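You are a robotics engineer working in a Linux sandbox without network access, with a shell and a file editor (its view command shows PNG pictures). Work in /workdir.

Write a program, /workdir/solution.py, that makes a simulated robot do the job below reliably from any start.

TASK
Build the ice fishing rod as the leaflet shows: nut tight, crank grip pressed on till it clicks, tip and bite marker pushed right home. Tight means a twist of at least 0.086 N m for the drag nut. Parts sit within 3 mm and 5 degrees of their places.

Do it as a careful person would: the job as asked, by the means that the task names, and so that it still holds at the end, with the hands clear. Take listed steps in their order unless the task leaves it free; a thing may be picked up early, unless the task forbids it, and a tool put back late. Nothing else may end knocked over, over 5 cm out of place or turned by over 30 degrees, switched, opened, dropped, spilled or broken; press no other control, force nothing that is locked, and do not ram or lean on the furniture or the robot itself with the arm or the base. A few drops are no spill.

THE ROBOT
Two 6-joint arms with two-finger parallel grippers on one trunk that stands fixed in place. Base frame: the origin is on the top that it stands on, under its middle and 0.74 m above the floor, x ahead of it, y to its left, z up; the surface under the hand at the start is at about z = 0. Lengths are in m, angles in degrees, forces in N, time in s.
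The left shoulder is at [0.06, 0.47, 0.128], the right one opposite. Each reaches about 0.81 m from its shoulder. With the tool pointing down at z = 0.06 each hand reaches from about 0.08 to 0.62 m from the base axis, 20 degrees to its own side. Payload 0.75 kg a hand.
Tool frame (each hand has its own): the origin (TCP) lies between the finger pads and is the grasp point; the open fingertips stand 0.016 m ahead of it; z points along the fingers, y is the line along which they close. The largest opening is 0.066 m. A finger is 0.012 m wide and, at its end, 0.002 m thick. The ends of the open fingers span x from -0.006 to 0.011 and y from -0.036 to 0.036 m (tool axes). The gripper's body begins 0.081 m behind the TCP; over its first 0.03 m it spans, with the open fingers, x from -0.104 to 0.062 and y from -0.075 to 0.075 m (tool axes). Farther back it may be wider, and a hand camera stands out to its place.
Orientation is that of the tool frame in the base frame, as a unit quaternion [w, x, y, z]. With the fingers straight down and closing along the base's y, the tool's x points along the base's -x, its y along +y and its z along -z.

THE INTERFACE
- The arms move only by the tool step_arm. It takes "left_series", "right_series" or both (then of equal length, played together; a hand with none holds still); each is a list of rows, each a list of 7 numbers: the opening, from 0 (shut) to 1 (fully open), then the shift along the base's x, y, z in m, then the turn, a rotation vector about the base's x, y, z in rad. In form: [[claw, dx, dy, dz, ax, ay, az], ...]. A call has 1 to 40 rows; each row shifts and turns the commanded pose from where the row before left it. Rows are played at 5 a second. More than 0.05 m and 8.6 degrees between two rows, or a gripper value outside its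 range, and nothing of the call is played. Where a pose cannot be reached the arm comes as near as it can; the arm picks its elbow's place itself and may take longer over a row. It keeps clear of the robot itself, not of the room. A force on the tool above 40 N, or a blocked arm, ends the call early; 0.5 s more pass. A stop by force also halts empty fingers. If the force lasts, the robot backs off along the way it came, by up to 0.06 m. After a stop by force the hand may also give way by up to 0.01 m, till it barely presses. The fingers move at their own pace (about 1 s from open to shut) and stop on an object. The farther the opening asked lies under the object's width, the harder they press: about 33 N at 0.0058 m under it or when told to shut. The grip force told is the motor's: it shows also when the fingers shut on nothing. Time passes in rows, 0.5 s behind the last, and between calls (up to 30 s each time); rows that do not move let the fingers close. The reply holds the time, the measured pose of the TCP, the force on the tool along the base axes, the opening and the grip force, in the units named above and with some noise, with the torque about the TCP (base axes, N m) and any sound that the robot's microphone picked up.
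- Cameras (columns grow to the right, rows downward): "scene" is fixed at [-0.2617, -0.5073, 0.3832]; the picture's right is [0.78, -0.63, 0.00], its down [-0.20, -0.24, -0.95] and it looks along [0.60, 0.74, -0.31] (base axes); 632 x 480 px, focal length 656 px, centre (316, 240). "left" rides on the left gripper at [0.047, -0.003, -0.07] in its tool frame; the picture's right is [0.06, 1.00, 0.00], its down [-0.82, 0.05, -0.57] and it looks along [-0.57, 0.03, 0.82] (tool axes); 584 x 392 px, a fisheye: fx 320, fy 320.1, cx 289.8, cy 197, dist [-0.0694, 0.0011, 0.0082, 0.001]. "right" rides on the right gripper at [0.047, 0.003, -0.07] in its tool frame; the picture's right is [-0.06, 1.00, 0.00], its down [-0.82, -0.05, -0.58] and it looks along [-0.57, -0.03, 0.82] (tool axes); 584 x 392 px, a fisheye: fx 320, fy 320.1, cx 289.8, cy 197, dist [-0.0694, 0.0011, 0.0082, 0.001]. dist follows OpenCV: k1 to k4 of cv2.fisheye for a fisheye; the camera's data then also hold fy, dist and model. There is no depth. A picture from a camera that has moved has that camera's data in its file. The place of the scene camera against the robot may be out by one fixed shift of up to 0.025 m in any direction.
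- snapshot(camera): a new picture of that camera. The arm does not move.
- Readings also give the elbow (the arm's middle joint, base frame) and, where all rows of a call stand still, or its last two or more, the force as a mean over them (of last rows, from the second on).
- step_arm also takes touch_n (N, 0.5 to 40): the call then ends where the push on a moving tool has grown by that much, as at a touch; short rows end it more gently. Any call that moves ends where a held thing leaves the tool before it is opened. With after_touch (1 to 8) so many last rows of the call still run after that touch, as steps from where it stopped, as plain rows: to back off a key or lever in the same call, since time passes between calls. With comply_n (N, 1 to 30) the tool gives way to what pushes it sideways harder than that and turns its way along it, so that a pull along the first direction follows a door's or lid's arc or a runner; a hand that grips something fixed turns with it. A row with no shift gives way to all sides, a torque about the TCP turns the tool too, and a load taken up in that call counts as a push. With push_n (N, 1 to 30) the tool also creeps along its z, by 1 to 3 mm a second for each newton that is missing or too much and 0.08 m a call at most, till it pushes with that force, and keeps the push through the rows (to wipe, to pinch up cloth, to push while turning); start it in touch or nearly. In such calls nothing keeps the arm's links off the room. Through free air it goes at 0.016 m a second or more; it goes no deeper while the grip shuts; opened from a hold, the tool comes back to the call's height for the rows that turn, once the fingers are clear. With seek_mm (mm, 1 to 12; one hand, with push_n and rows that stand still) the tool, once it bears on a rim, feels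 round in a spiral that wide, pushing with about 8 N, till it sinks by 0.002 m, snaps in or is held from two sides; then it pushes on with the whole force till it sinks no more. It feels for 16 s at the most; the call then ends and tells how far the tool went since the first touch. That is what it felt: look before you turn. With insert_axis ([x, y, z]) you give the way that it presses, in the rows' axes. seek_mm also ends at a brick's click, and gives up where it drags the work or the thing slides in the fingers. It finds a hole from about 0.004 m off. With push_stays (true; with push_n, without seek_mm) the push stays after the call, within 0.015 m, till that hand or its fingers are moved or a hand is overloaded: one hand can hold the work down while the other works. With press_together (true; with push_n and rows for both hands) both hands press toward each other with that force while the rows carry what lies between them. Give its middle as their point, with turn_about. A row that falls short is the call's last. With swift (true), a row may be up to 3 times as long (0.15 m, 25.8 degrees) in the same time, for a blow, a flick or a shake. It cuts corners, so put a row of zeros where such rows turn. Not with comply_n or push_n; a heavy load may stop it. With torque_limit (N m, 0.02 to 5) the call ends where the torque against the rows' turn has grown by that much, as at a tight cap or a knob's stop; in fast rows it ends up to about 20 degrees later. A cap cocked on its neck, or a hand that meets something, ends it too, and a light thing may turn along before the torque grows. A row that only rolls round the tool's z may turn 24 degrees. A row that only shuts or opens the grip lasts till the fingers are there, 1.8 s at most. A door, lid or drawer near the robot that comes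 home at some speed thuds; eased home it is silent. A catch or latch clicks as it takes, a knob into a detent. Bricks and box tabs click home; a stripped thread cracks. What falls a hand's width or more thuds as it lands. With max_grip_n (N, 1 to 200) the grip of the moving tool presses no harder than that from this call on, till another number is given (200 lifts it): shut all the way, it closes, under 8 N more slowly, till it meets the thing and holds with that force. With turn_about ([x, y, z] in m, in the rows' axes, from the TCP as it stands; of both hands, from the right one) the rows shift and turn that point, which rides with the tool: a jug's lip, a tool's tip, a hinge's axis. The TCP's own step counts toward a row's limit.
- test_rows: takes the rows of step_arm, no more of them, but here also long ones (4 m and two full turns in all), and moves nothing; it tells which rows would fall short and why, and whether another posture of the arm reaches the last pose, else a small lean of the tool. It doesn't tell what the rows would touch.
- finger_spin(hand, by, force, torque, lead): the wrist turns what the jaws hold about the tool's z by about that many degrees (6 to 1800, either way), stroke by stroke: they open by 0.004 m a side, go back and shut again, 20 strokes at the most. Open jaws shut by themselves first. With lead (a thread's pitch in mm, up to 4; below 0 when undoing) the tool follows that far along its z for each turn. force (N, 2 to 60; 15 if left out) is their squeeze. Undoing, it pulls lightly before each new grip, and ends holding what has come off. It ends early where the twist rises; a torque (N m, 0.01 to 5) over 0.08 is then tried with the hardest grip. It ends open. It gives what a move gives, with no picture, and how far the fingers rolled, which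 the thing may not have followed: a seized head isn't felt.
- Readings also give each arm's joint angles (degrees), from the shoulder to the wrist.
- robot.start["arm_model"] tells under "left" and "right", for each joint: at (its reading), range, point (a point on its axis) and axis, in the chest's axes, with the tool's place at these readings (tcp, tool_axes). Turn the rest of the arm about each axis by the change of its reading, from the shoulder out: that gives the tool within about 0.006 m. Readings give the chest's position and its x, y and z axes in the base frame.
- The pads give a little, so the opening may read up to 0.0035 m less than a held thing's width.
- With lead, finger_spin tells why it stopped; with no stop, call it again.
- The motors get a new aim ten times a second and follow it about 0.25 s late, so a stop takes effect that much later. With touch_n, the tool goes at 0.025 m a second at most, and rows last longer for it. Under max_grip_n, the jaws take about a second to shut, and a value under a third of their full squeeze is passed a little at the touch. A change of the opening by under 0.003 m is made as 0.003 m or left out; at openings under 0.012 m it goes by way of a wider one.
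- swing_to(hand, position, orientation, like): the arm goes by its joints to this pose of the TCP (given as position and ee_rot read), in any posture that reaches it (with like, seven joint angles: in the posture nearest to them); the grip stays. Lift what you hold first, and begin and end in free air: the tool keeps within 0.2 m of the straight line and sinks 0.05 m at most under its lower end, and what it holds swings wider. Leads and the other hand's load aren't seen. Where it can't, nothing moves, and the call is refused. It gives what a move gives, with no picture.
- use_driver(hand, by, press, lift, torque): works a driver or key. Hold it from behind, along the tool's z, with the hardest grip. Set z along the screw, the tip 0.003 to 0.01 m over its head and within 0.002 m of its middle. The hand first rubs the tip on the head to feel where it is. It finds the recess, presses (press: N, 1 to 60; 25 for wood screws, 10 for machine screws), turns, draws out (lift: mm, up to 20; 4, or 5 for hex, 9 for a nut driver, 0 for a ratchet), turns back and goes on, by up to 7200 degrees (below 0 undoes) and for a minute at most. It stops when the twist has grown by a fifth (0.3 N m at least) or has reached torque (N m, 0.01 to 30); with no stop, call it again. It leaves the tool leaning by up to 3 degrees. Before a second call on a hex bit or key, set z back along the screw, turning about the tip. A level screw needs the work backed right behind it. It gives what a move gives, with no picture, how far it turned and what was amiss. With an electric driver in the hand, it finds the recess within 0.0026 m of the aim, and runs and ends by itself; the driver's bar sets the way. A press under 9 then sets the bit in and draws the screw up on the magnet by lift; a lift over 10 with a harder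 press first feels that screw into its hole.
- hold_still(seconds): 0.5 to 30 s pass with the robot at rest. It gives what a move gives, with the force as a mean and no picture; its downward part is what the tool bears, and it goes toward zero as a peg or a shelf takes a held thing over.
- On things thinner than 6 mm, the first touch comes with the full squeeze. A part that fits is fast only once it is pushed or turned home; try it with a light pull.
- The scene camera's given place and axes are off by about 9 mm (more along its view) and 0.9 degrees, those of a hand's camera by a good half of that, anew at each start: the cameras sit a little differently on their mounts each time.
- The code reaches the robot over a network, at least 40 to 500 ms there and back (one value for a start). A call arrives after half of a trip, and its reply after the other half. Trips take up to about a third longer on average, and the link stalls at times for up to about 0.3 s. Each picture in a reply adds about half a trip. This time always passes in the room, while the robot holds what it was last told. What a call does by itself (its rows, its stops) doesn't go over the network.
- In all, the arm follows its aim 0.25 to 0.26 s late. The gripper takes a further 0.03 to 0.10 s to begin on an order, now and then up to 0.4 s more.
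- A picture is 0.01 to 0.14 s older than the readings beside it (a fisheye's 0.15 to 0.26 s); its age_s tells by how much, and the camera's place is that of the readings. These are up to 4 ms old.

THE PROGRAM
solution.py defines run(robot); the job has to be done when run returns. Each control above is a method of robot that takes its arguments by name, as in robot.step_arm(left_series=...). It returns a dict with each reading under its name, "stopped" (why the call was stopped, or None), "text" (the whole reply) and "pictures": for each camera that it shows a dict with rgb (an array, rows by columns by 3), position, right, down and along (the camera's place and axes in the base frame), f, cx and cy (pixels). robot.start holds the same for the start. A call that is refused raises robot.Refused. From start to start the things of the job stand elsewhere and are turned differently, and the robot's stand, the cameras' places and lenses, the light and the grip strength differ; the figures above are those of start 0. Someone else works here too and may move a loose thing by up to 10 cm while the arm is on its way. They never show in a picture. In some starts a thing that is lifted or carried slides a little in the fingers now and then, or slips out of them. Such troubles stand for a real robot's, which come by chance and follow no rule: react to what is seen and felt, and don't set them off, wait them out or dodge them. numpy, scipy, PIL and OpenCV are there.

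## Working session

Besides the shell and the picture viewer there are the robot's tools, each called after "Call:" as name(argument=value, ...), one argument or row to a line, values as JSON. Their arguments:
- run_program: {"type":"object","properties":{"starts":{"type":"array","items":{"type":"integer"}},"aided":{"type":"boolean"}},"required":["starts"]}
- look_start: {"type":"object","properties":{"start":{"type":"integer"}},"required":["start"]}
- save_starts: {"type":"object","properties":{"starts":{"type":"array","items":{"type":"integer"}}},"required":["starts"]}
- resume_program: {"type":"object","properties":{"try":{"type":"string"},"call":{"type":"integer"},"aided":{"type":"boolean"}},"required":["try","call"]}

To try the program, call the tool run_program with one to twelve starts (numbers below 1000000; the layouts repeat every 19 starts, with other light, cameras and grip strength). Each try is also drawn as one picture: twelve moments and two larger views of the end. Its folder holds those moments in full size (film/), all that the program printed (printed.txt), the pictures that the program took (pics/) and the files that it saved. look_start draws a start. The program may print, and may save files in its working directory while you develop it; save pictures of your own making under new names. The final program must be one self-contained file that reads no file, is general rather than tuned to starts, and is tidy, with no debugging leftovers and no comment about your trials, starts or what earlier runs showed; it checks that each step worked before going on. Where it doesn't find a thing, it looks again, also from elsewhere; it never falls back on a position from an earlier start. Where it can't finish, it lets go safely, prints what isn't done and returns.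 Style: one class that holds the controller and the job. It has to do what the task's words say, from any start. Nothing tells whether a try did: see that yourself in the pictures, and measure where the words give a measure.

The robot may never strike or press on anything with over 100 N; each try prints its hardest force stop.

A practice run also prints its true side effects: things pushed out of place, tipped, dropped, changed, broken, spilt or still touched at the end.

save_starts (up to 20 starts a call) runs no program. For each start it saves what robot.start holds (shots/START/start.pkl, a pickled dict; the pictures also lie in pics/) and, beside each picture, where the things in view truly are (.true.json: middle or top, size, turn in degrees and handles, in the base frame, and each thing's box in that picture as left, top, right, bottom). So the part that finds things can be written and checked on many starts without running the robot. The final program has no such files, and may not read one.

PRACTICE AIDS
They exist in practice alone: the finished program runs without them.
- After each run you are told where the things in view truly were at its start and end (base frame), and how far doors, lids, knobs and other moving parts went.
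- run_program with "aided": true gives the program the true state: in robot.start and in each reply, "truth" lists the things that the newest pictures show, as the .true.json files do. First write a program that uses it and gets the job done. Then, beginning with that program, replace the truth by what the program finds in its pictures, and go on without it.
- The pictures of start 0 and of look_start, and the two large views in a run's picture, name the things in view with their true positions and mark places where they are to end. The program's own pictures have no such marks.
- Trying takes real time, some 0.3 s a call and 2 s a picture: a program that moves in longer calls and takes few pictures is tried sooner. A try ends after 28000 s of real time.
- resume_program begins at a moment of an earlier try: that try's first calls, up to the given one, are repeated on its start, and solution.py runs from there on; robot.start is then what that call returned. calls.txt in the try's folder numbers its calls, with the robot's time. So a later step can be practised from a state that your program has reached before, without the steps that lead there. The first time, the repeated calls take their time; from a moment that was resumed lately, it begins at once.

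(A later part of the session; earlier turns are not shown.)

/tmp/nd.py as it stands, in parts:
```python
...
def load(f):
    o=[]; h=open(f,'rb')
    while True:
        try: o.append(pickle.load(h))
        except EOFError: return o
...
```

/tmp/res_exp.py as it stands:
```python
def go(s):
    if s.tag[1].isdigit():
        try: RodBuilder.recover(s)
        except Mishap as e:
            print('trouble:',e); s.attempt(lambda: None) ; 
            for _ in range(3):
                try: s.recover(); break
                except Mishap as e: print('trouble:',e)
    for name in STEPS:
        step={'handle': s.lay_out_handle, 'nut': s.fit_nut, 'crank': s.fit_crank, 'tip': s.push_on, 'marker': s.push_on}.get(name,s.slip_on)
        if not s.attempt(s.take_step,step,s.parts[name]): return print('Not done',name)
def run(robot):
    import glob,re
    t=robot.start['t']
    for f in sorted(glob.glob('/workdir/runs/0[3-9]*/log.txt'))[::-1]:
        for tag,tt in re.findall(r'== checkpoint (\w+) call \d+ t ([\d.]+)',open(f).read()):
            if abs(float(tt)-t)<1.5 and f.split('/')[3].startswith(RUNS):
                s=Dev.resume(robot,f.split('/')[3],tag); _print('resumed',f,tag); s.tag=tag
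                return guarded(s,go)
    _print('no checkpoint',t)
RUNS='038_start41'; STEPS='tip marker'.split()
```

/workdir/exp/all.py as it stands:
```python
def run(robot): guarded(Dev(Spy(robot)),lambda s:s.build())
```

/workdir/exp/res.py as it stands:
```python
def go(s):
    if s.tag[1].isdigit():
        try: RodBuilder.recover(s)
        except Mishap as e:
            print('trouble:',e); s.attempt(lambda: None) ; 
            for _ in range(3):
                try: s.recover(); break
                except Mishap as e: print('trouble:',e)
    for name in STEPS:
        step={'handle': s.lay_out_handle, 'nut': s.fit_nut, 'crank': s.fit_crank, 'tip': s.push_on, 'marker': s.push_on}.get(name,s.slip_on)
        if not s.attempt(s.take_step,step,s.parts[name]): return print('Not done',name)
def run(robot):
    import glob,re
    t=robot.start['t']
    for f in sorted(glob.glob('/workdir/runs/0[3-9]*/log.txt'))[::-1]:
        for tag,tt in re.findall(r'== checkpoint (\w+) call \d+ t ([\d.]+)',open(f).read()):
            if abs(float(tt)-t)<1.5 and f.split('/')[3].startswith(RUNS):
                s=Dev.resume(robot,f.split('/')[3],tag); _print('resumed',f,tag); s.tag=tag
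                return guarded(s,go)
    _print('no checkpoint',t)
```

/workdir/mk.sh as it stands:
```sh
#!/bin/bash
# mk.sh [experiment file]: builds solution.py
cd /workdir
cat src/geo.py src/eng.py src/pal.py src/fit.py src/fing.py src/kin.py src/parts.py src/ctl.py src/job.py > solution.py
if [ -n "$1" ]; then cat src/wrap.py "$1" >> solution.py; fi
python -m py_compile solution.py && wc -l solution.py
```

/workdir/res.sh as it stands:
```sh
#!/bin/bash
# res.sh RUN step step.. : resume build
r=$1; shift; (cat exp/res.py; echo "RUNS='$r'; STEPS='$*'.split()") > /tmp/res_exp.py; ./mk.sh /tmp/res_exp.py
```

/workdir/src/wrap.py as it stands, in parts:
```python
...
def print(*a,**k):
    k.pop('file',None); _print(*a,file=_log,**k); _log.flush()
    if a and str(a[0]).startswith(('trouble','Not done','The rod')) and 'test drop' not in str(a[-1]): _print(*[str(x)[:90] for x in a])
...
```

Call:
resume_program(
  try="038_start42",
  call=167,
  aided=true,
)

```text
start 42: the program ran to its end; ended at 359 s after 135 calls; force stops 0; side effects: none; picture: runs/046_start42/film.png
truly, at the start (base frame, m): rod handle middle [0.259, 0.259, 0.02], turned -114.0 degrees; cork washer middle [0.417, 0.225, 0.02], turned -91.0 degrees; red line spool middle [0.21, -0.09, 0.012], turned -46.0 degrees; brass washer middle [0.416, 0.17, 0.019], turned -91.0 degrees; yellow rod tip middle [0.399, -0.035, 0.02], turned -107.0 degrees; bite marker middle [0.36, -0.012, 0.02], turned -107.0 degrees; drag nut middle [0.519, 0.247, 0.007], turned 121.0 degrees; crank grip middle [0.397, 0.408, 0.006], turned -156.0 degrees; tip rest middle [0.383, -0.014, 0.011], turned -107.0 degrees; leaflet middle [0.602, -0.039, 0.133], turned -99.0 degrees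; parts board middle [0.418, 0.24, 0.012], turned -91.0 degrees
truly, at the end (base frame, m): rod handle middle [0.215, 0.033, 0.02], turned -90.0 degrees; red line spool middle [0.215, 0.001, 0.023], turned 16.0 degrees; brass washer middle [0.215, 0.001, 0.026], turned 22.0 degrees; yellow rod tip middle [0.399, -0.035, 0.02], turned -107.0 degrees; bite marker middle [0.36, -0.012, 0.02], turned -107.0 degrees; drag nut middle [0.519, 0.247, 0.007], turned 121.0 degrees; crank grip middle [0.397, 0.408, 0.006], turned -156.0 degrees; tip rest middle [0.383, -0.014, 0.011], turned -107.0 degrees; parts board middle [0.418, 0.24, 0.012], turned -91.0 degrees; leaflet middle [0.602, -0.039, 0.133], turned -99.0 degrees
resumed /workdir/runs/038_start42/log.txt r167
```

```bash
cd /workdir && ./res.sh 038_start41 tip marker
```

```text
1998 solution.py
```

Call:
resume_program(
  try="038_start41",
  call=663,
  aided=true,
)

```text
start 41: the program ran to its end; ended at 1013 s after 124 calls; force stops 0; side effects: none; picture: runs/047_start41/film.png
truly, at the start (base frame, m): rod handle middle [0.177, 0.062, 0.02], turned -116.0 degrees; cork washer middle [0.32, 0.135, 0.02], turned -90.0 degrees; red line spool middle [0.125, -0.239, 0.012], turned -177.0 degrees; brass washer middle [0.32, 0.08, 0.019], turned -90.0 degrees; yellow rod tip middle [0.281, -0.23, 0.02], turned -126.0 degrees; bite marker middle [0.252, -0.195, 0.02], turned -126.0 degrees; drag nut middle [0.394, 0.202, 0.007], turned -44.0 degrees; crank grip middle [0.282, 0.222, 0.01], turned -165.0 degrees; parts board middle [0.32, 0.15, 0.012], turned -90.0 degrees; tip rest middle [0.272, -0.204, 0.011], turned -126.0 degrees; leaflet middle [0.518, -0.079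, 0.133], turned -87.0 degrees; woolly hat middle [0.521, 0.448, 0.093], turned -75.0 degrees
truly, at the end (base frame, m): rod handle middle [0.192, 0.026, 0.02], turned -103.0 degrees; red line spool middle [0.185, -0.007, 0.023], turned -104.0 degrees; brass washer middle [0.185, -0.006, 0.026], turned -29.0 degrees; yellow rod tip middle [0.152, -0.156, 0.013], turned -103.0 degrees; bite marker middle [0.128, -0.264, 0.011], turned -103.0 degrees; drag nut middle [0.185, -0.006, 0.034], turned 44.0 degrees; crank grip middle [0.18, -0.028, 0.038], turned 111.0 degrees; tip rest middle [0.272, -0.205, 0.011], turned -126.0 degrees; parts board middle [0.319, 0.151, 0.012], turned -90.0 degrees; leaflet middle [0.518, -0.079, 0.133], turned -87.0 degrees
resumed /workdir/runs/038_start41/log.txt r663
```

```bash
cd /workdir && cp -r src src_ctx9 && ./mk.sh exp/all.py
```

```text
1978 solution.py
```

Call:
run_program(
  starts=[53,54,55,56,57,58,59,60,61,62,63,64],
  aided=true,
)

```text
start 53: the program ran to its end; ended at 1031 s after 652 calls; force stops 0; side effects: none; picture: runs/048_start53/film.png
truly, at the start (base frame, m): rod handle middle [0.16, 0.128, 0.02], turned 101.0 degrees; cork washer middle [0.393, 0.293, 0.02], turned -94.0 degrees; red line spool middle [0.305, 0.159, 0.012], turned 83.0 degrees; brass washer middle [0.389, 0.238, 0.019], turned -94.0 degrees; yellow rod tip middle [0.485, -0.102, 0.02], turned -90.0 degrees; bite marker middle [0.441, -0.091, 0.02], turned -90.0 degrees; drag nut middle [0.435, 0.092, 0.007], turned -150.0 degrees; crank grip middle [0.346, 0.361, 0.006], turned 4.0 degrees; tip rest middle [0.463, -0.087, 0.011], turned -90.0 degrees; leaflet middle [0.643, 0.05, 0.133],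 turned -91.0 degrees; parts board middle [0.394, 0.308, 0.012], turned -94.0 degrees
truly, at the end (base frame, m): rod handle middle [0.21, 0.033, 0.02], turned -90.0 degrees; red line spool middle [0.21, 0.0, 0.023], turned 156.0 degrees; brass washer middle [0.21, 0.001, 0.026], turned -142.0 degrees; yellow rod tip middle [0.209, -0.153, 0.013], turned -90.0 degrees; bite marker middle [0.209, -0.264, 0.011], turned -90.0 degrees; drag nut middle [0.21, 0.0, 0.034], turned 0.0 degrees; crank grip middle [0.19, 0.009, 0.038], turned -53.0 degrees; parts board middle [0.394, 0.308, 0.012], turned -94.0 degrees; woolly hat middle [0.62, 0.548, 0.093], turned -75.0 degrees
The rod is built.

start 54: the program ran to its end; ended at 862 s after 687 calls; force stops 0; side effects: none; picture: runs/048_start54/film.png
truly, at the start (base frame, m): rod handle middle [0.159, 0.166, 0.02], turned 148.0 degrees; cork washer middle [0.359, 0.161, 0.02], turned -84.0 degrees; red line spool middle [0.209, -0.248, 0.012], turned -168.0 degrees; brass washer middle [0.365, 0.106, 0.019], turned -84.0 degrees; yellow rod tip middle [0.381, -0.134, 0.02], turned -74.0 degrees; bite marker middle [0.335, -0.136, 0.02], turned -74.0 degrees; drag nut middle [0.461, 0.173, 0.007], turned -75.0 degrees; crank grip middle [0.42, 0.31, 0.006], turned 81.0 degrees; parts board middle [0.357, 0.176, 0.012], turned -84.0 degrees; tip rest middle [0.356, -0.126, 0.011], turned -74.0 degrees; leaflet middle [0.561, -0.073, 0.133], turned -89.0 degrees; woolly hat middle [0.571, 0.498, 0.093], turned -75.0 degrees
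truly, at the end (base frame, m): rod handle middle [0.223, 0.037, 0.02], turned -94.0 degrees; red line spool middle [0.221, 0.004, 0.023], turned -11.0 degrees; brass washer middle [0.223, 0.005, 0.026], turned 40.0 degrees; yellow rod tip middle [0.211, -0.148, 0.013], turned -94.0 degrees; bite marker middle [0.204, -0.26, 0.011], turned -94.0 degrees; drag nut middle [0.221, 0.004, 0.034], turned -143.0 degrees; crank grip middle [0.244, -0.001, 0.038], turned -105.0 degrees; parts board middle [0.357, 0.176, 0.012], turned -84.0 degrees; woolly hat middle [0.571, 0.498, 0.093], turned -75.0 degrees; tip rest middle [0.355, -0.126, 0.011], turned -74.0 degrees; ice fishing lure middle [0.58, -0.55, 0.006], turned -88.0 degrees; ice fishing lure middle [0.62, -0.47, 0.006], turned -101.0 degrees
The rod is built.

start 55: the program ran to its end; ended at 906 s after 700 calls; force stops 0; side effects: none; picture: runs/048_start55/film.png
truly, at the start (base frame, m): rod handle middle [0.269, -0.153, 0.02], turned -88.0 degrees; cork washer middle [0.421, 0.128, 0.02], turned -86.0 degrees; red line spool middle [0.039, -0.169, 0.012], turned -95.0 degrees; brass washer middle [0.425, 0.073, 0.019], turned -86.0 degrees; yellow rod tip middle [0.451, -0.097, 0.02], turned -96.0 degrees; bite marker middle [0.408, -0.081, 0.02], turned -96.0 degrees; drag nut middle [0.28, 0.175, 0.007], turned -132.0 degrees; crank grip middle [0.395, 0.292, 0.006], turned 176.0 degrees; parts board middle [0.42, 0.143, 0.012], turned -86.0 degrees; tip rest middle [0.43, -0.079, 0.011], turned -96.0 degrees; leaflet middle [0.621, -0.131, 0.133], turned -85.0 degrees; ice fishing lure middle [0.67, -0.52, 0.006], turned -101.0 degrees; ice fishing lure middle [0.63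, -0.6, 0.006], turned -88.0 degrees
truly, at the end (base frame, m): rod handle middle [0.213, 0.031, 0.02], turned -91.0 degrees; red line spool middle [0.212, -0.001, 0.023], turned 2.0 degrees; brass washer middle [0.213, -0.001, 0.026], turned 138.0 degrees; yellow rod tip middle [0.209, -0.155, 0.013], turned -91.0 degrees; bite marker middle [0.206, -0.266, 0.011], turned -91.0 degrees; drag nut middle [0.212, -0.002, 0.034], turned 135.0 degrees; crank grip middle [0.234, -0.001, 0.038], turned -7.0 degrees; parts board middle [0.42, 0.142, 0.012], turned -85.0 degrees; woolly hat middle [0.621, 0.448, 0.093], turned -75.0 degrees
The rod is built.

start 56: the program ran to its end; ended at 944 s after 620 calls; force stops 0; side effects: none; picture: runs/048_start56/film.png
truly, at the start (base frame, m): rod handle middle [0.201, 0.13, 0.02], turned 10.0 degrees; cork washer middle [0.368, 0.29, 0.02], turned -100.0 degrees; red line spool middle [0.2, -0.135, 0.012], turned -71.0 degrees; brass washer middle [0.359, 0.236, 0.019], turned -100.0 degrees; yellow rod tip middle [0.455, 0.027, 0.02], turned -71.0 degrees; bite marker middle [0.41, 0.024, 0.02], turned -71.0 degrees; drag nut middle [0.454, 0.287, 0.007], turned -26.0 degrees; crank grip middle [0.493, 0.392, 0.006], turned -29.0 degrees; tip rest middle [0.429, 0.034, 0.011], turned -71.0 degrees; parts board middle [0.371, 0.305, 0.012], turned -100.0 degrees; leaflet middle [0.628, 0.072, 0.133], turned -85.0 degrees; woolly hat middle [0.621, 0.598, 0.093], turned -75.0 degrees
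truly, at the end (base frame, m): rod handle middle [0.224, 0.037, 0.02], turned -91.0 degrees; red line spool middle [0.223, 0.003, 0.023], turned 57.0 degrees; brass washer middle [0.225, 0.004, 0.026], turned -133.0 degrees; yellow rod tip middle [0.221, -0.15, 0.013], turned -91.0 degrees; bite marker middle [0.22, -0.261, 0.011], turned -91.0 degrees; drag nut middle [0.223, 0.004, 0.034], turned -76.0 degrees; crank grip middle [0.236, 0.022, 0.038], turned 89.0 degrees; parts board middle [0.371, 0.305, 0.012], turned -100.0 degrees; woolly hat middle [0.621, 0.598, 0.093], turned -75.0 degrees; ice fishing lure middle [0.63, -0.45, 0.006], turned -88.0 degrees
The rod is built.

start 57: the program ran to its end; ended at 818 s after 661 calls; force stops 0; side effects: none; picture: runs/048_start57/film.png
truly, at the start (base frame, m): rod handle middle [0.166, 0.079, 0.02], turned -108.0 degrees; cork washer middle [0.365, 0.205, 0.02], turned -79.0 degrees; red line spool middle [0.203, -0.164, 0.012], turned 157.0 degrees; brass washer middle [0.375, 0.151, 0.019], turned -79.0 degrees; yellow rod tip middle [0.371, -0.058, 0.02], turned -123.0 degrees; bite marker middle [0.339, -0.025, 0.02], turned -123.0 degrees; drag nut middle [0.229, 0.296, 0.007], turned -95.0 degrees; crank grip middle [0.335, 0.43, 0.006], turned 140.0 degrees; tip rest middle [0.36, -0.033, 0.011], turned -123.0 degrees; parts board middle [0.362, 0.219, 0.012], turned -79.0 degrees; leaflet middle [0.567, 0.046, 0.133], turned -88.0 degrees
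truly, at the end (base frame, m): rod handle middle [0.223, 0.03, 0.02], turned -85.0 degrees; red line spool middle [0.225, -0.003, 0.023], turned -117.0 degrees; brass washer middle [0.225, -0.003, 0.026], turned 117.0 degrees; yellow rod tip middle [0.237, -0.156, 0.013], turned -85.0 degrees; bite marker middle [0.246, -0.267, 0.011], turned -85.0 degrees; drag nut middle [0.225, -0.003, 0.034], turned -163.0 degrees; crank grip middle [0.215, -0.023, 0.038], turned -178.0 degrees; parts board middle [0.362, 0.219, 0.012], turned -79.0 degrees; woolly hat middle [0.571, 0.598, 0.093], turned -75.0 degrees; ice fishing lure middle [0.58, -0.45, 0.006], turned -88.0 degrees; ice fishing lure middle [0.62, -0.37, 0.006], turned -101.0 degrees
trouble: the cork washer is not seen in the hand
The rod is built.

start 58: the program ran to its end; ended at 937 s after 685 calls; force stops 0; side effects: none; picture: runs/048_start58/film.png
truly, at the start (base frame, m): rod handle middle [0.242, 0.128, 0.02], turned -72.0 degrees; cork washer middle [0.39, 0.199, 0.02], turned -85.0 degrees; red line spool middle [0.203, -0.101, 0.012], turned -161.0 degrees; brass washer middle [0.395, 0.144, 0.019], turned -85.0 degrees; yellow rod tip middle [0.364, -0.133, 0.02], turned -90.0 degrees; bite marker middle [0.32, -0.122, 0.02], turned -90.0 degrees; drag nut middle [0.285, 0.288, 0.007], turned 32.0 degrees; crank grip middle [0.165, 0.341, 0.006], turned 77.0 degrees; tip rest middle [0.342, -0.118, 0.011], turned -90.0 degrees; parts board middle [0.389, 0.214, 0.012], turned -85.0 degrees; leaflet middle [0.549, 0.165, 0.133], turned -88.0 degrees; woolly hat middle [0.571, 0.548, 0.093], turned -75.0 degrees
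truly, at the end (base frame, m): rod handle middle [0.258, 0.048, 0.02], turned -93.0 degrees; red line spool middle [0.256, 0.015, 0.023], turned 53.0 degrees; brass washer middle [0.256, 0.015, 0.026], turned 136.0 degrees; yellow rod tip middle [0.249, -0.138, 0.013], turned -93.0 degrees; bite marker middle [0.244, -0.248, 0.011], turned -93.0 degrees; drag nut middle [0.257, 0.015, 0.034], turned -30.0 degrees; crank grip middle [0.27, 0.033, 0.038], turned 60.0 degrees; parts board middle [0.389, 0.214, 0.012], turned -85.0 degrees; tip rest middle [0.342, -0.117, 0.011], turned -90.0 degrees; ice fishing lure middle [0.58, -0.5, 0.006], turned -88.0 degrees; leaflet middle [0.549, 0.165, 0.133], turned -88.0 degrees; ice fishing lure middle [0.62, -0.42, 0.006], turned -101.0 degrees
The rod is built.

start 59: the program ran to its end; ended at 863 s after 714 calls; force stops 0; side effects: none; picture: runs/048_start59/film.png
truly, at the start (base frame, m): rod handle middle [0.177, 0.248, 0.02], turned -58.0 degrees; cork washer middle [0.359, 0.381, 0.02], turned -91.0 degrees; red line spool middle [0.127, 0.008, 0.012], turned 159.0 degrees; brass washer middle [0.358, 0.326, 0.019], turned -91.0 degrees; yellow rod tip middle [0.338, -0.002, 0.02], turned -70.0 degrees; bite marker middle [0.293, -0.007, 0.02], turned -70.0 degrees; drag nut middle [0.388, 0.452, 0.015], turned 111.0 degrees; crank grip middle [0.311, 0.487, 0.006], turned 168.0 degrees; ice fishing lure middle [0.58, -0.4, 0.006], turned -88.0 degrees; parts board middle [0.359, 0.396, 0.012], turned -91.0 degrees; ice fishing lure middle [0.62, -0.32, 0.006], turned -101.0 degrees; leaflet middle [0.558, 0.168, 0.133], turned -99.0 degrees; cloudberry jar middle [0.63,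 -0.72, 0.053], turned -127.0 degrees; tip rest middle [0.312, 0.004, 0.011], turned -70.0 degrees; woolly hat middle [0.57, 0.648, 0.093], turned -75.0 degrees
truly, at the end (base frame, m): rod handle middle [0.203, -0.002, 0.02], turned -81.0 degrees; red line spool middle [0.209, -0.034, 0.023], turned -131.0 degrees; brass washer middle [0.207, -0.034, 0.026], turned -27.0 degrees; yellow rod tip middle [0.232, -0.186, 0.013], turned -81.0 degrees; bite marker middle [0.249, -0.296, 0.011], turned -81.0 degrees; drag nut middle [0.208, -0.035, 0.034], turned 14.0 degrees; crank grip middle [0.194, -0.051, 0.038], turned -1.0 degrees; parts board middle [0.358, 0.397, 0.012], turned -92.0 degrees; ice fishing lure middle [0.58, -0.4, 0.006], turned -88.0 degrees; leaflet middle [0.558, 0.168, 0.133], turned -99.0 degrees; woolly hat middle [0.57, 0.648, 0.093], turned -75.0 degrees; ice fishing lure middle [0.62, -0.32, 0.006], turned -101.0 degrees
trouble: no grasp for the crank grip is within reach
The rod is built.

start 60: the program ran to its end; ended at 838 s after 658 calls; force stops 0; side effects: none; picture: runs/048_start60/film.png
truly, at the start (base frame, m): rod handle middle [0.177, 0.062, 0.02], turned -116.0 degrees; cork washer middle [0.32, 0.135, 0.02], turned -90.0 degrees; red line spool middle [0.125, -0.239, 0.012], turned -177.0 degrees; brass washer middle [0.32, 0.08, 0.019], turned -90.0 degrees; yellow rod tip middle [0.281, -0.23, 0.02], turned -126.0 degrees; bite marker middle [0.252, -0.195, 0.02], turned -126.0 degrees; drag nut middle [0.394, 0.202, 0.007], turned -44.0 degrees; crank grip middle [0.282, 0.222, 0.01], turned -165.0 degrees; parts board middle [0.32, 0.15, 0.012], turned -90.0 degrees; tip rest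 middle [0.272, -0.204, 0.011], turned -126.0 degrees; leaflet middle [0.518, -0.079, 0.133], turned -87.0 degrees; woolly hat middle [0.521, 0.448, 0.093], turned -75.0 degrees
truly, at the end (base frame, m): rod handle middle [0.2, 0.045, 0.02], turned -99.0 degrees; red line spool middle [0.195, 0.012, 0.023], turned -99.0 degrees; brass washer middle [0.195, 0.012, 0.026], turned -70.0 degrees; yellow rod tip middle [0.171, -0.139, 0.013], turned -99.0 degrees; bite marker middle [0.153, -0.249, 0.011], turned -99.0 degrees; drag nut middle [0.195, 0.012, 0.034], turned 48.0 degrees; crank grip middle [0.191, -0.011, 0.038], turned 89.0 degrees; tip rest middle [0.272, -0.205, 0.011], turned -126.0 degrees; parts board middle [0.32, 0.15, 0.012], turned -90.0 degrees; ice fishing lure middle [0.53, -0.6, 0.006], turned -88.0 degrees; ice fishing lure middle [0.57, -0.52, 0.006], turned -101.0 degrees
The rod is built.

start 61: the program ran to its end; ended at 986 s after 662 calls; force stops 0; side effects: none; picture: runs/048_start61/film.png
truly, at the start (base frame, m): rod handle middle [0.259, 0.259, 0.02], turned -114.0 degrees; cork washer middle [0.417, 0.225, 0.02], turned -91.0 degrees; red line spool middle [0.21, -0.09, 0.012], turned -46.0 degrees; brass washer middle [0.416, 0.17, 0.019], turned -91.0 degrees; yellow rod tip middle [0.399, -0.035, 0.02], turned -107.0 degrees; bite marker middle [0.36, -0.012, 0.02], turned -107.0 degrees; drag nut middle [0.519, 0.247, 0.007], turned 121.0 degrees; crank grip middle [0.397, 0.408, 0.006], turned -156.0 degrees; tip rest middle [0.383, -0.014, 0.011], turned -107.0 degrees; parts board middle [0.418, 0.24, 0.012], turned -91.0 degrees; woolly hat middle [0.621, 0.548, 0.093], turned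 -75.0 degrees; leaflet middle [0.602, -0.039, 0.133], turned -99.0 degrees
truly, at the end (base frame, m): rod handle middle [0.163, 0.077, 0.02], turned -91.0 degrees; red line spool middle [0.163, 0.045, 0.023], turned 140.0 degrees; brass washer middle [0.162, 0.045, 0.026], turned -157.0 degrees; yellow rod tip middle [0.161, -0.109, 0.013], turned -91.0 degrees; bite marker middle [0.159, -0.22, 0.011], turned -91.0 degrees; drag nut middle [0.163, 0.044, 0.034], turned 53.0 degrees; crank grip middle [0.146, 0.059, 0.038], turned 157.0 degrees; parts board middle [0.417, 0.24, 0.012], turned -91.0 degrees; woolly hat middle [0.621, 0.548, 0.093], turned -75.0 degrees
The rod is built.

start 62: the program ran to its end; ended at 60 s after 46 calls; force stops 0; side effects: none; picture: runs/048_start62/film.png
truly, at the start (base frame, m): rod handle middle [0.173, 0.19, 0.02], turned -79.0 degrees; cork washer middle [0.356, 0.292, 0.02], turned -96.0 degrees; red line spool middle [0.184, -0.053, 0.012], turned 90.0 degrees; brass washer middle [0.35, 0.238, 0.019], turned -96.0 degrees; yellow rod tip middle [0.368, -0.066, 0.02], turned -100.0 degrees; bite marker middle [0.327, -0.047, 0.02], turned -100.0 degrees; drag nut middle [0.36, 0.337, 0.015], turned -96.0 degrees; crank grip middle [0.511, 0.334, 0.006], turned -168.0 degrees; tip rest middle [0.349, -0.047, 0.011], turned -100.0 degrees; leaflet middle [0.542, 0.049, 0.133], turned -83.0 degrees; parts board middle [0.357, 0.307, 0.012], turned -96.0 degrees; woolly hat middle [0.571, 0.548, 0.093], turned -75.0 degrees
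truly, at the end (base frame, m): rod handle middle [0.173, 0.19, 0.02], turned -79.0 degrees; cork washer middle [0.356, 0.292, 0.02], turned -96.0 degrees; red line spool middle [0.184, -0.053, 0.012], turned 90.0 degrees; brass washer middle [0.35, 0.238, 0.019], turned -96.0 degrees; yellow rod tip middle [0.368, -0.066, 0.02], turned -100.0 degrees; bite marker middle [0.327, -0.047, 0.02], turned -100.0 degrees; drag nut middle [0.36, 0.337, 0.015], turned -96.0 degrees; crank grip middle [0.511, 0.334, 0.006], turned -168.0 degrees; tip rest middle [0.349, -0.047, 0.011], turned -100.0 degrees; leaflet middle [0.542, 0.049, 0.133], turned -83.0 degrees; parts board middle [0.357, 0.307, 0.012], turned -96.0 degrees; woolly hat middle [0.571, 0.548, 0.093], turned -75.0 degrees
trouble: stopped in row 14 (right hand): the arm was blocked; the commanded pose is now the measure
trouble: the right hand cannot reach where it is to go
trouble: the right hand cannot reach where it is to go
trouble: the right hand cannot reach where it is to go
trouble: the right hand cannot reach where it is to go
trouble: the right hand cannot reach where it is to go
trouble: the right hand cannot reach where it is to go
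trouble: the right hand cannot reach where it is to go
trouble: the right hand cannot reach where it is to go
trouble: the right hand cannot reach where it is to go
trouble: the right hand cannot reach where it is to go
trouble: the right hand cannot reach where it is to go
trouble: the right hand cannot reach where it is to go
trouble: the right hand cannot reach where it is to go
trouble: the right hand cannot reach where it is to go
trouble: the right hand cannot reach where it is to go
trouble: the right hand cannot reach where it is to go
trouble: the right hand cannot reach where it is to go
trouble: the right hand cannot reach where it is to go
trouble: the right hand cannot reach where it is to go
trouble: the right hand cannot reach where it is to go
trouble: the right hand cannot reach where it is to go
trouble: the right hand cannot reach where it is to go
trouble: the right hand cannot reach where it is to go
Not done: handle, cork washer, spool, brass washer, drag nut, crank grip, tip, bite marker

start 63: the program ran to its end; ended at 1001 s after 632 calls; force stops 0; side effects: none; picture: runs/048_start63/film.png
truly, at the start (base frame, m): rod handle middle [0.215, 0.297, 0.02], turned -87.0 degrees; cork washer middle [0.435, 0.204, 0.02], turned -92.0 degrees; red line spool middle [0.216, 0.033, 0.012], turned -156.0 degrees; brass washer middle [0.433, 0.149, 0.019], turned -92.0 degrees; yellow rod tip middle [0.447, -0.056, 0.02], turned -94.0 degrees; bite marker middle [0.404, -0.042, 0.02], turned -94.0 degrees; drag nut middle [0.309, 0.257, 0.007], turned 119.0 degrees; crank grip middle [0.373, 0.342, 0.006], turned 108.0 degrees; tip rest middle [0.426, -0.04, 0.011], turned -94.0 degrees; parts board middle [0.435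, 0.219, 0.012], turned -92.0 degrees; leaflet middle [0.598, 0.159, 0.133], turned -86.0 degrees; woolly hat middle [0.621, 0.598, 0.093], turned -75.0 degrees
truly, at the end (base frame, m): rod handle middle [0.299, 0.045, 0.02], turned -92.0 degrees; red line spool middle [0.297, 0.012, 0.023], turned 95.0 degrees; brass washer middle [0.297, 0.012, 0.026], turned -176.0 degrees; yellow rod tip middle [0.292, -0.141, 0.013], turned -92.0 degrees; bite marker middle [0.287, -0.252, 0.011], turned -92.0 degrees; drag nut middle [0.298, 0.012, 0.034], turned 120.0 degrees; crank grip middle [0.295, 0.035, 0.038], turned 106.0 degrees; parts board middle [0.435, 0.219, 0.012], turned -92.0 degrees; woolly hat middle [0.621, 0.598, 0.093], turned -75.0 degrees
The rod is built.

start 64: the program ran to its end; ended at 927 s after 668 calls; force stops 0; side effects: none; picture: runs/048_start64/film.png
truly, at the start (base frame, m): rod handle middle [0.189, 0.001, 0.02], turned 46.0 degrees; cork washer middle [0.41, 0.152, 0.02], turned -93.0 degrees; red line spool middle [0.065, -0.174, 0.012], turned -95.0 degrees; brass washer middle [0.408, 0.097, 0.019], turned -93.0 degrees; yellow rod tip middle [0.392, -0.156, 0.02], turned -99.0 degrees; bite marker middle [0.35, -0.138, 0.02], turned -99.0 degrees; drag nut middle [0.336, 0.095, 0.007], turned -139.0 degrees; crank grip middle [0.511, 0.162, 0.006], turned -152.0 degrees; tip rest middle [0.372, -0.137, 0.011], turned -99.0 degrees; parts board middle [0.411, 0.167, 0.012], turned -93.0 degrees; leaflet middle [0.583, -0.168, 0.133], turned -85.0 degrees
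truly, at the end (base frame, m): rod handle middle [0.226, 0.029, 0.02], turned -92.0 degrees; red line spool middle [0.226, -0.004, 0.023], turned -15.0 degrees; brass washer middle [0.225, -0.004, 0.026], turned -28.0 degrees; yellow rod tip middle [0.219, -0.157, 0.013], turned -92.0 degrees; bite marker middle [0.215, -0.268, 0.011], turned -92.0 degrees; drag nut middle [0.225, -0.004, 0.034], turned -75.0 degrees; crank grip middle [0.247, -0.01, 0.038], turned -164.0 degrees; parts board middle [0.411, 0.167, 0.012], turned -93.0 degrees; tip rest middle [0.372, -0.137, 0.011], turned -99.0 degrees; woolly hat middle [0.621, 0.448, 0.093], turned -75.0 degrees; leaflet middle [0.583, -0.168, 0.133], turned -85.0 degrees
The rod is built.
```

```bash
cd /workdir; head -40 runs/048_start62/log.txt | cut -c1-330; python - <<'E'
import pickle,numpy as np
np.set_printoptions(suppress=True,precision=1,linewidth=200)
f=open('/workdir/runs/048_start62/moves.pkl','rb')
for i in range(12):
    m=pickle.load(f); print(m['n'],m['arm'],m['before']*57.3,m['told']*57.3,m['ok'],m['rows'],m['w'])
E
head -30 runs/048_start62/calls.txt | cut -c1-200
```

```text
  [1] step_arm !! stopped in row 14 (right hand): the arm was blocked; the commanded pose is now the measured one ['stops so far: 1', 'stopped in row 14 (right hand): the arm was blocked; the commanded pose is now the measured one']
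trouble: stopped in row 14 (right hand): the arm was blocked; the commanded pose is now the measured one
== checkpoint r1 call 1 t 4.0 zero L [0. 0. 0. 0. 0. 0.] R [0. 0. 0. 0. 0. 0.]
  [2] hold_still !! None ['stops so far: 1']
  [3] step_arm !! None ['right hand out of reach, approached as far as the arm can: row 1 (row 1: joint 3, 5 at its end (1 is at the shoulder); short by 0.011 m and 1.0 degrees)', 'stops so far: 1']
trouble: the right hand cannot reach where it is to go
== checkpoint r3 call 3 t 6.5 zero L [0. 0. 0. 0. 0. 0.] R [0. 0. 0. 0. 0. 0.]
  [4] hold_still !! None ['stops so far: 1']
  [5] step_arm !! None ['right hand out of reach, approached as far as the arm can: row 1 (row 1: joint 3, 5 at its end (1 is at the shoulder); short by 0.011 m and 1.0 degrees)', 'stops so far: 1']
trouble: the right hand cannot reach where it is to go
== checkpoint r5 call 5 t 9.1 zero L [0. 0. 0. 0. 0. 0.] R [0. 0. 0. 0. 0. 0.]
  [6] hold_still !! None ['stops so far: 1']
  [7] step_arm !! None ['right hand out of reach, approached as far as the arm can: row 1 (row 1: joint 3, 5 at its end (1 is at the shoulder); short by 0.011 m and 1.0 degrees)', 'stops so far: 1']
trouble: the right hand cannot reach where it is to go
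== checkpoint r7 call 7 t 11.6 zero L [0. 0. 0. 0. 0. 0.] R [0. 0. 0. 0. 0. 0.]
  [8] hold_still !! None ['stops so far: 1']
  [9] step_arm !! None ['right hand out of reach, approached as far as the arm can: row 1 (row 1: joint 3, 5 at its end (1 is at the shoulder); short by 0.011 m and 1.0 degrees)', 'stops so far: 1']
trouble: the right hand cannot reach where it is to go
== checkpoint r9 call 9 t 14.1 zero L [0. 0. 0. 0. 0. 0.] R [0. 0. 0. 0. 0. 0.]
  [10] hold_still !! None ['stops so far: 1']
  [11] step_arm !! None ['right hand out of reach, approached as far as the arm can: row 1 (row 1: joint 3, 5 at its end (1 is at the shoulder); short by 0.011 m and 1.0 degrees)', 'stops so far: 1']
trouble: the right hand cannot reach where it is to go
  [12] step_arm !! None ['right hand out of reach, approached as far as the arm can: row 1 (row 1: joint 3, 5 at its end (1 is at the shoulder); short by 0.011 m and 1.0 degrees)', 'stops so far: 1']
trouble: the right hand cannot reach where it is to go
== checkpoint r12 call 12 t 17.5 zero L [0. 0. 0. 0. 0. 0.] R [0. 0. 0. 0. 0. 0.]
  [13] hold_still !! None ['stops so far: 1']
  [14] step_arm !! None ['right hand out of reach, approached as far as the arm can: row 1 (row 1: joint 3, 5 at its end (1 is at the shoulder); short by 0.011 m and 1.0 degrees)', 'stops so far: 1']
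trouble: the right hand cannot reach where it is to go
== checkpoint r14 call 14 t 20.0 zero L [0. 0. 0. 0. 0. 0.] R [0. 0. 0. 0. 0. 0.]
  [15] hold_still !! None ['stops so far: 1']
  [16] step_arm !! None ['right hand out of reach, approached as far as the arm can: row 1 (row 1: joint 3, 5 at its end (1 is at the shoulder); short by 0.012 m and 1.0 degrees)', 'stops so far: 1']
trouble: the right hand cannot reach where it is to go
== checkpoint r16 call 16 t 22.5 zero L [0. 0. 0. 0. 0. 0.] R [0. 0. 0. 0. 0. 0.]
  [17] hold_still !! None ['stops so far: 1']
  [18] step_arm !! None ['right hand out of reach, approached as far as the arm can: row 1 (row 1: joint 3, 5 at its end (1 is at the shoulder); short by 0.01 m and 1.0 degrees)', 'stops so far: 1']
trouble: the right hand cannot reach where it is to go
== checkpoint r18 call 18 t 25.0 zero L [0. 0. 0. 0. 0. 0.] R [0. 0. 0. 0. 0. 0.]
  [19] hold_still !! None ['stops so far: 1']
  [20] step_arm !! None ['right hand out of reach, approached as far as the arm can: row 1 (row 1: joint 3, 5 at its end (1 is at the shoulder); short by 0.011 m and 1.0 degrees)', 'stops so far: 1']
trouble: the right hand cannot reach where it is to go
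1 right [ 64.3  59.9   3.8   0.1 117.1  64.4] [ 52.5  52.6   9.    0.8 117.4  52.9] False 14 [-6.2 -7.2 -7.2 -0.3  0.1  0. ]
3 right [ 52.5  52.6   9.    0.8 117.4  52.9] [ 52.5  52.6   9.    0.8 117.4  52.9] False 1 [ 5.   7.1  5.   0.2 -0.2 -0. ]
5 right [ 52.5  52.6   9.    0.8 117.4  52.9] [ 52.5  52.6   9.    0.8 117.4  52.9] False 1 [ 5.2  7.1  4.6  0.2 -0.3 -0.1]
7 right [ 52.5  52.6   9.    0.8 117.4  52.9] [ 52.5  52.6   9.    0.8 117.4  52.9] False 1 [ 5.5  6.6  3.6  0.2 -0.2 -0.1]
9 right [ 52.5  52.6   9.    0.8 117.4  52.9] [ 52.5  52.6   9.    0.8 117.4  52.9] False 1 [ 5.3  7.2  5.   0.2 -0.2 -0.1]
11 right [ 52.5  52.6   9.    0.8 117.4  52.9] [ 52.5  52.6   9.    0.8 117.4  52.9] False 1 [ 4.7  7.4  5.   0.2 -0.2 -0.1]
12 right [ 52.5  52.6   9.    0.8 117.4  52.9] [ 52.5  52.6   9.    0.8 117.4  52.9] False 13 [ 5.   7.5  5.4  0.2 -0.2 -0.1]
14 right [ 52.5  52.6   9.    0.8 117.4  52.9] [ 52.5  52.6   9.    0.8 117.4  52.9] False 1 [ 4.5  8.1  4.   0.1 -0.2 -0.1]
16 right [ 52.5  52.7   8.9   0.8 117.5  52.9] [ 52.5  52.7   8.9   0.8 117.5  52.9] False 1 [ 5.2  6.3  4.3  0.2 -0.2 -0.1]
18 right [ 52.5  52.7   8.9   0.8 117.5  52.9] [ 52.5  52.7   8.9   0.8 117.5  52.9] False 1 [ 4.1  8.2  5.6  0.2 -0.2 -0.1]
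20 right [ 52.5  52.7   8.9   0.8 117.5  52.9] [ 52.5  52.7   8.9   0.8 117.5  52.9] False 1 [ 5.8  6.7  4.8  0.2 -0.2 -0. ]
22 right [ 52.5  52.7   8.9   0.8 117.5  52.9] [ 52.5  52.7   8.9   0.8 117.5  52.9] False 1 [ 5.9  7.3  5.2  0.2 -0.2 -0. ]
1 4.0 s step_arm
2 5.7 s hold_still
3 6.5 s step_arm
4 8.2 s hold_still
5 9.1 s step_arm
6 10.7 s hold_still
7 11.6 s step_arm
8 13.2 s hold_still
9 14.1 s step_arm
10 15.7 s hold_still
11 16.6 s step_arm
12 17.5 s step_arm
13 19.1 s hold_still
14 20.0 s step_arm
15 21.6 s hold_still
16 22.5 s step_arm
17 24.1 s hold_still
18 25.0 s step_arm
19 26.6 s hold_still
20 27.5 s step_arm
21 29.1 s hold_still
22 30.2 s step_arm
23 31.8 s hold_still
24 32.7 s step_arm
25 34.4 s hold_still
26 35.2 s step_arm
27 36.9 s hold_still
28 37.7 s step_arm
29 39.4 s hold_still
30 40.3 s step_arm
```

View /workdir/runs/048_start62/film.png

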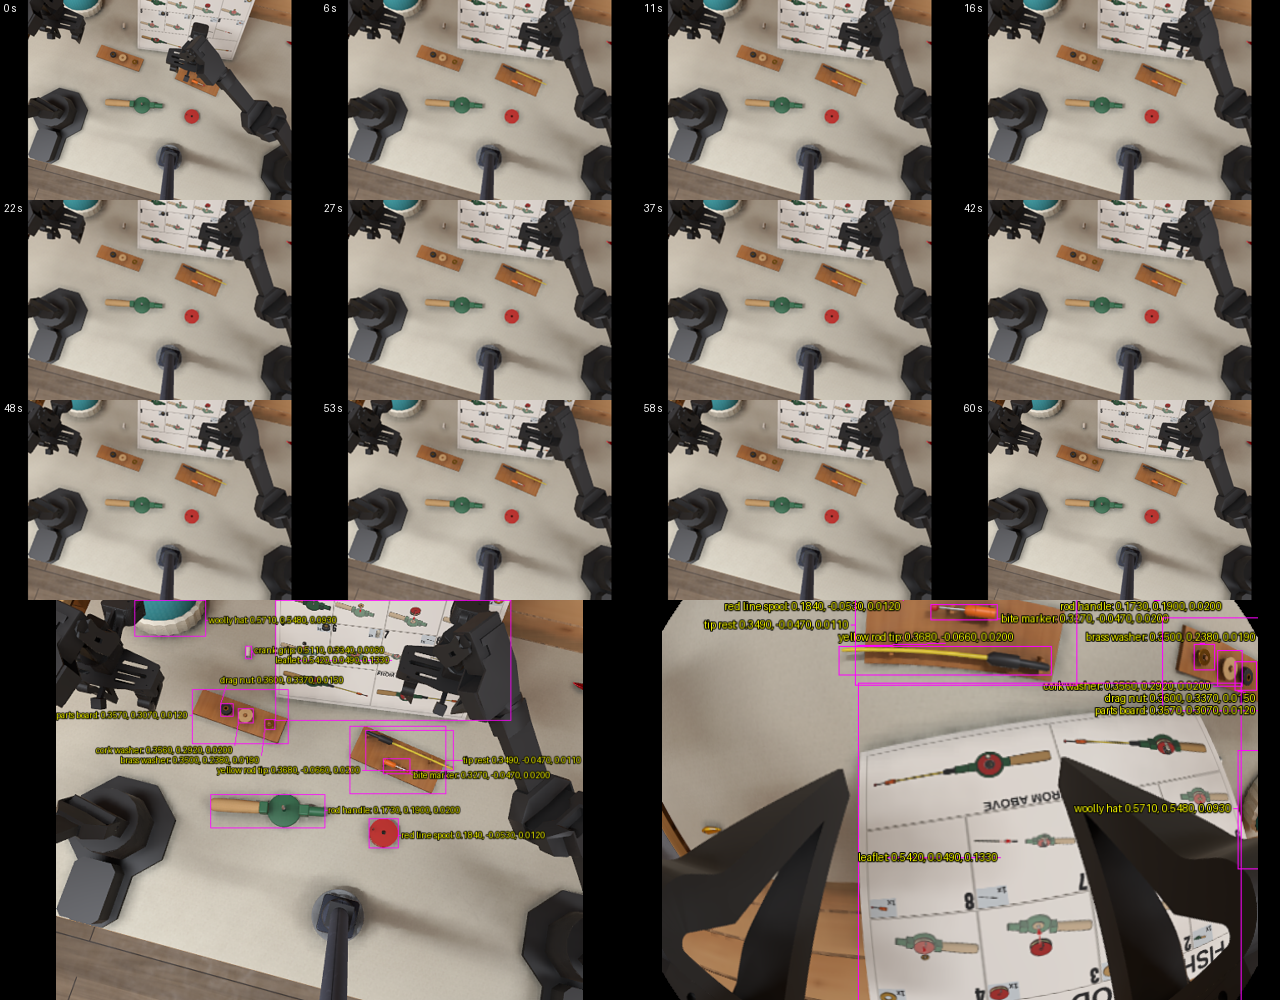

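Call:
save_starts(
  starts=[62],
)

```text
shots/62: start.pkl, pics/000_scene.true.json, pics/000_right.true.json, pics/000_left.true.json
```

```bash
cd /workdir && python - <<'E'
import pickle,glob,numpy as np
for f in sorted(glob.glob('shots/*/start.pkl'),key=lambda f:int(f.split('/')[1])):
    s=pickle.load(open(f,'rb')); print(f.split('/')[1],s['left_joint angles'],s['right_joint angles'],s['right_position'],s['left_position'])
s=pickle.load(open('shots/62/start.pkl','rb')); print(s['arm_model']['right']['range'])
for f in sorted(glob.glob('runs/03[78]*/moves.pkl')+glob.glob('runs/048*/moves.pkl')):
    g=open(f,'rb'); o={}
    try:
        while len(o)<2: m=pickle.load(g); o.setdefault(m['arm'],round(m['before'][2]*57.3))
    except EOFError: pass
    print(f.split('/')[1][-2:],list(o.values()),end='; ')
E
```

```text
0 [49.6, 4.2, 0.0, 75.6, 0.0, 101.0, 49.5] [53.2, 24.0, 0.0, 58.7, 0.1, 98.1, 53.1] [0.3417, -0.0926, 0.2165] [0.3026, 0.1853, 0.2764]
1 [14.5, 8.9, 0.0, 81.1, 0.0, 90.8, 14.3] [54.0, 28.2, 0.0, 52.2, 0.1, 100.5, 53.9] [0.3458, -0.0757, 0.215] [0.4495, 0.3692, 0.2156]
2 [7.9, -11.3, 0.0, 90.8, -0.1, 101.1, 7.8] [0.0, -3.9, 0.0, 99.1, -0.1, 85.4, -0.2] [0.3957, -0.4705, 0.2044] [0.35, 0.4303, 0.2889]
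3 [51.0, 12.1, 0.0, 76.5, 0.1, 92.2, 50.9] [49.7, 4.8, 0.0, 82.2, 0.0, 93.7, 49.7] [0.3068, -0.179, 0.2378] [0.3229, 0.1448, 0.2168]
4 [37.4, -5.3, 0.0, 82.4, -0.1, 103.6, 37.3] [64.0, 43.1, 0.0, 25.8, 0.0, 112.1, 63.9] [0.2899, 0.0018, 0.2146] [0.316, 0.2746, 0.2993]
5 [3.8, -5.0, 0.0, 93.9, 0.0, 91.8, 3.8] [0.0, -3.9, 0.0, 99.2, 0.1, 85.4, 0.1] [0.3952, -0.4694, 0.2039] [0.3898, 0.448, 0.2383]
6 [-2.2, -12.7, 0.0, 97.4, 0.0, 95.9, -2.5] [0.0, -3.9, 0.0, 99.3, 0.1, 85.4, 0.1] [0.3951, -0.47, 0.2033] [0.3486, 0.4811, 0.2617]
7 [52.3, 20.8, 0.0, 57.9, 0.0, 102.3, 52.2] [26.7, 1.6, 0.0, 83.0, -0.1, 95.9, 26.5] [0.3867, -0.3065, 0.2543] [0.3369, 0.1115, 0.2466]
8 [7.6, -6.1, 0.0, 85.6, 0.0, 101.2, 7.6] [64.1, 44.8, 0.0, 22.4, 0.0, 113.6, 64.0] [0.2904, 0.0048, 0.2154] [0.3774, 0.4279, 0.2879]
9 [38.9, 1.5, 0.0, 81.3, 0.1, 98.0, 38.8] [62.0, 29.0, 0.0, 45.1, 0.1, 106.8, 61.9] [0.2869, -0.0433, 0.2441] [0.3418, 0.242, 0.2644]
10 [55.2, 35.8, 0.0, 38.9, 0.0, 106.1, 55.2] [26.9, 4.0, 0.0, 83.0, 0.0, 93.6, 26.8] [0.3968, -0.2992, 0.2389] [0.3512, 0.0505, 0.2159]
11 [49.2, 0.7, 0.0, 81.8, 0.0, 98.1, 49.2] [52.4, 19.3, 0.0, 66.0, 0.1, 95.5, 52.3] [0.3357, -0.1122, 0.217] [0.2942, 0.1988, 0.2669]
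12 [12.6, 4.8, 0.0, 79.8, -0.1, 96.4, 12.5] [62.9, 33.6, 0.0, 42.8, 0.0, 104.5, 62.9] [0.2893, -0.0211, 0.2155] [0.4308, 0.387, 0.2507]
13 [56.2, 44.5, 0.0, 22.9, 0.0, 113.5, 56.1] [23.0, -8.9, 0.0, 97.7, 0.0, 91.8, 22.8] [0.3458, -0.349, 0.24] [0.3533, 0.0327, 0.2155]
14 [49.0, -1.8, 0.0, 77.8, 0.1, 104.7, 48.9] [55.6, 38.0, 0.0, 34.4, 0.0, 107.8, 55.5] [0.3521, -0.0437, 0.2183] [0.282, 0.2143, 0.3029]
15 [27.2, 2.2, 0.0, 79.9, -0.1, 98.7, 27.2] [55.7, 39.3, 0.0, 32.8, 0.1, 108.9, 55.6] [0.3518, -0.0417, 0.215] [0.385, 0.3028, 0.267]
16 [50.9, 12.0, 0.0, 72.0, 0.1, 96.7, 50.8] [51.5, 14.6, 0.0, 72.9, -0.1, 93.3, 51.5] [0.3285, -0.1332, 0.2166] [0.3225, 0.1467, 0.2403]
17 [55.5, 37.1, 0.0, 36.6, -0.1, 107.1, 55.3] [36.9, -6.7, 0.0, 78.8, -0.1, 108.4, 36.7] [0.3065, -0.2855, 0.3252] [0.3514, 0.0472, 0.2156]
18 [15.2, 7.4, 0.0, 82.8, -0.1, 90.6, 15.1] [55.8, 39.8, 0.0, 32.0, 0.0, 109.2, 55.7] [0.352, -0.0408, 0.2145] [0.4413, 0.3664, 0.2166]
62 [16.1, -23.4, 0.0, 102.9, 0.0, 101.0, 16.0] [64.3, 51.2, 0.0, 10.1, 0.1, 119.6, 64.3] [0.2899, 0.0086, 0.2145] [0.2794, 0.407, 0.2819]
[[-175.0, 175.0], [-104.0, 70.0], [0.0, 0.0], [2.0, 178.0], [-175.0, 175.0], [-105.0, 126.0], [-175.0, 175.0]]
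29 [72, 33]; 30 [42, 58]; 31 [26, 64]; 33 [28, 79]; 36 [69, 27]; 38 [42, 62]; 39 [29, 80]; 40 [88, 87]; 44 [88, 87]; 45 [68, 32]; 46 [88, 73]; 47 [17, 74]; 41 [70, 47]; 42 [4, 72]; 43 [88, 93]; 48 [65, 24]; 49 [26, 60]; 50 [88, 72]; 51 [65, 17]; 52 [43, 69]; 53 [40, 67]; 54 [50, 69]; 55 [73, 28]; 56 [20, 69]; 57 [44, 72]; 58 [35, 79]; 59 [88, 81]; 60 [62, 54]; 61 [17, 72]; 62 [4, 92]; 63 [12, 86]; 64 [80, 44]; 
```

Call:
save_starts(
  starts=[100,101,102,103,104,105,106,107,108,109,110,111,112,113,114,115,116,117,118,119],
)

```text
shots/100: start.pkl, pics/000_scene.true.json, pics/000_right.true.json, pics/000_left.true.json
shots/101: start.pkl, pics/000_scene.true.json, pics/000_right.true.json, pics/000_left.true.json
shots/102: start.pkl, pics/000_scene.true.json, pics/000_right.true.json, pics/000_left.true.json
shots/103: start.pkl, pics/000_scene.true.json, pics/000_right.true.json, pics/000_left.true.json
shots/104: start.pkl, pics/000_scene.true.json, pics/000_right.true.json, pics/000_left.true.json
shots/105: start.pkl, pics/000_scene.true.json, pics/000_right.true.json, pics/000_left.true.json
shots/106: start.pkl, pics/000_scene.true.json, pics/000_right.true.json, pics/000_left.true.json
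shots/107: start.pkl, pics/000_scene.true.json, pics/000_right.true.json, pics/000_left.true.json
shots/108: start.pkl, pics/000_scene.true.json, pics/000_right.true.json, pics/000_left.true.json
shots/109: start.pkl, pics/000_scene.true.json, pics/000_right.true.json, pics/000_left.true.json
shots/110: start.pkl, pics/000_scene.true.json, pics/000_right.true.json, pics/000_left.true.json
shots/111: start.pkl, pics/000_scene.true.json, pics/000_right.true.json, pics/000_left.true.json
shots/112: start.pkl, pics/000_scene.true.json, pics/000_right.true.json, pics/000_left.true.json
shots/113: start.pkl, pics/000_scene.true.json, pics/000_right.true.json, pics/000_left.true.json
shots/114: start.pkl, pics/000_scene.true.json, pics/000_right.true.json, pics/000_left.true.json
shots/115: start.pkl, pics/000_scene.true.json, pics/000_right.true.json, pics/000_left.true.json
shots/116: start.pkl, pics/000_scene.true.json, pics/000_right.true.json, pics/000_left.true.json
shots/117: start.pkl, pics/000_scene.true.json, pics/000_right.true.json, pics/000_left.true.json
shots/118: start.pkl, pics/000_scene.true.json, pics/000_right.true.json, pics/000_left.true.json
shots/119: start.pkl, pics/000_scene.true.json, pics/000_right.true.json, pics/000_left.true.json
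```

Call:
save_starts(
  starts=[120,121,122,123,124,125,126,127,128,129,130,131,132,133,134,135,136,137,138,139],
)

```text
shots/120: start.pkl, pics/000_scene.true.json, pics/000_right.true.json, pics/000_left.true.json
shots/121: start.pkl, pics/000_scene.true.json, pics/000_right.true.json, pics/000_left.true.json
shots/122: start.pkl, pics/000_scene.true.json, pics/000_right.true.json, pics/000_left.true.json
shots/123: start.pkl, pics/000_scene.true.json, pics/000_right.true.json, pics/000_left.true.json
shots/124: start.pkl, pics/000_scene.true.json, pics/000_right.true.json, pics/000_left.true.json
shots/125: start.pkl, pics/000_scene.true.json, pics/000_right.true.json, pics/000_left.true.json
shots/126: start.pkl, pics/000_scene.true.json, pics/000_right.true.json, pics/000_left.true.json
shots/127: start.pkl, pics/000_scene.true.json, pics/000_right.true.json, pics/000_left.true.json
shots/128: start.pkl, pics/000_scene.true.json, pics/000_right.true.json, pics/000_left.true.json
shots/129: start.pkl, pics/000_scene.true.json, pics/000_right.true.json, pics/000_left.true.json
shots/130: start.pkl, pics/000_scene.true.json, pics/000_right.true.json, pics/000_left.true.json
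shots/131: start.pkl, pics/000_scene.true.json, pics/000_right.true.json, pics/000_left.true.json
shots/132: start.pkl, pics/000_scene.true.json, pics/000_right.true.json, pics/000_left.true.json
shots/133: start.pkl, pics/000_scene.true.json, pics/000_right.true.json, pics/000_left.true.json
shots/134: start.pkl, pics/000_scene.true.json, pics/000_right.true.json, pics/000_left.true.json
shots/135: start.pkl, pics/000_scene.true.json, pics/000_right.true.json, pics/000_left.true.json
shots/136: start.pkl, pics/000_scene.true.json, pics/000_right.true.json, pics/000_left.true.json
shots/137: start.pkl, pics/000_scene.true.json, pics/000_right.true.json, pics/000_left.true.json
shots/138: start.pkl, pics/000_scene.true.json, pics/000_right.true.json, pics/000_left.true.json
shots/139: start.pkl, pics/000_scene.true.json, pics/000_right.true.json, pics/000_left.true.json
```

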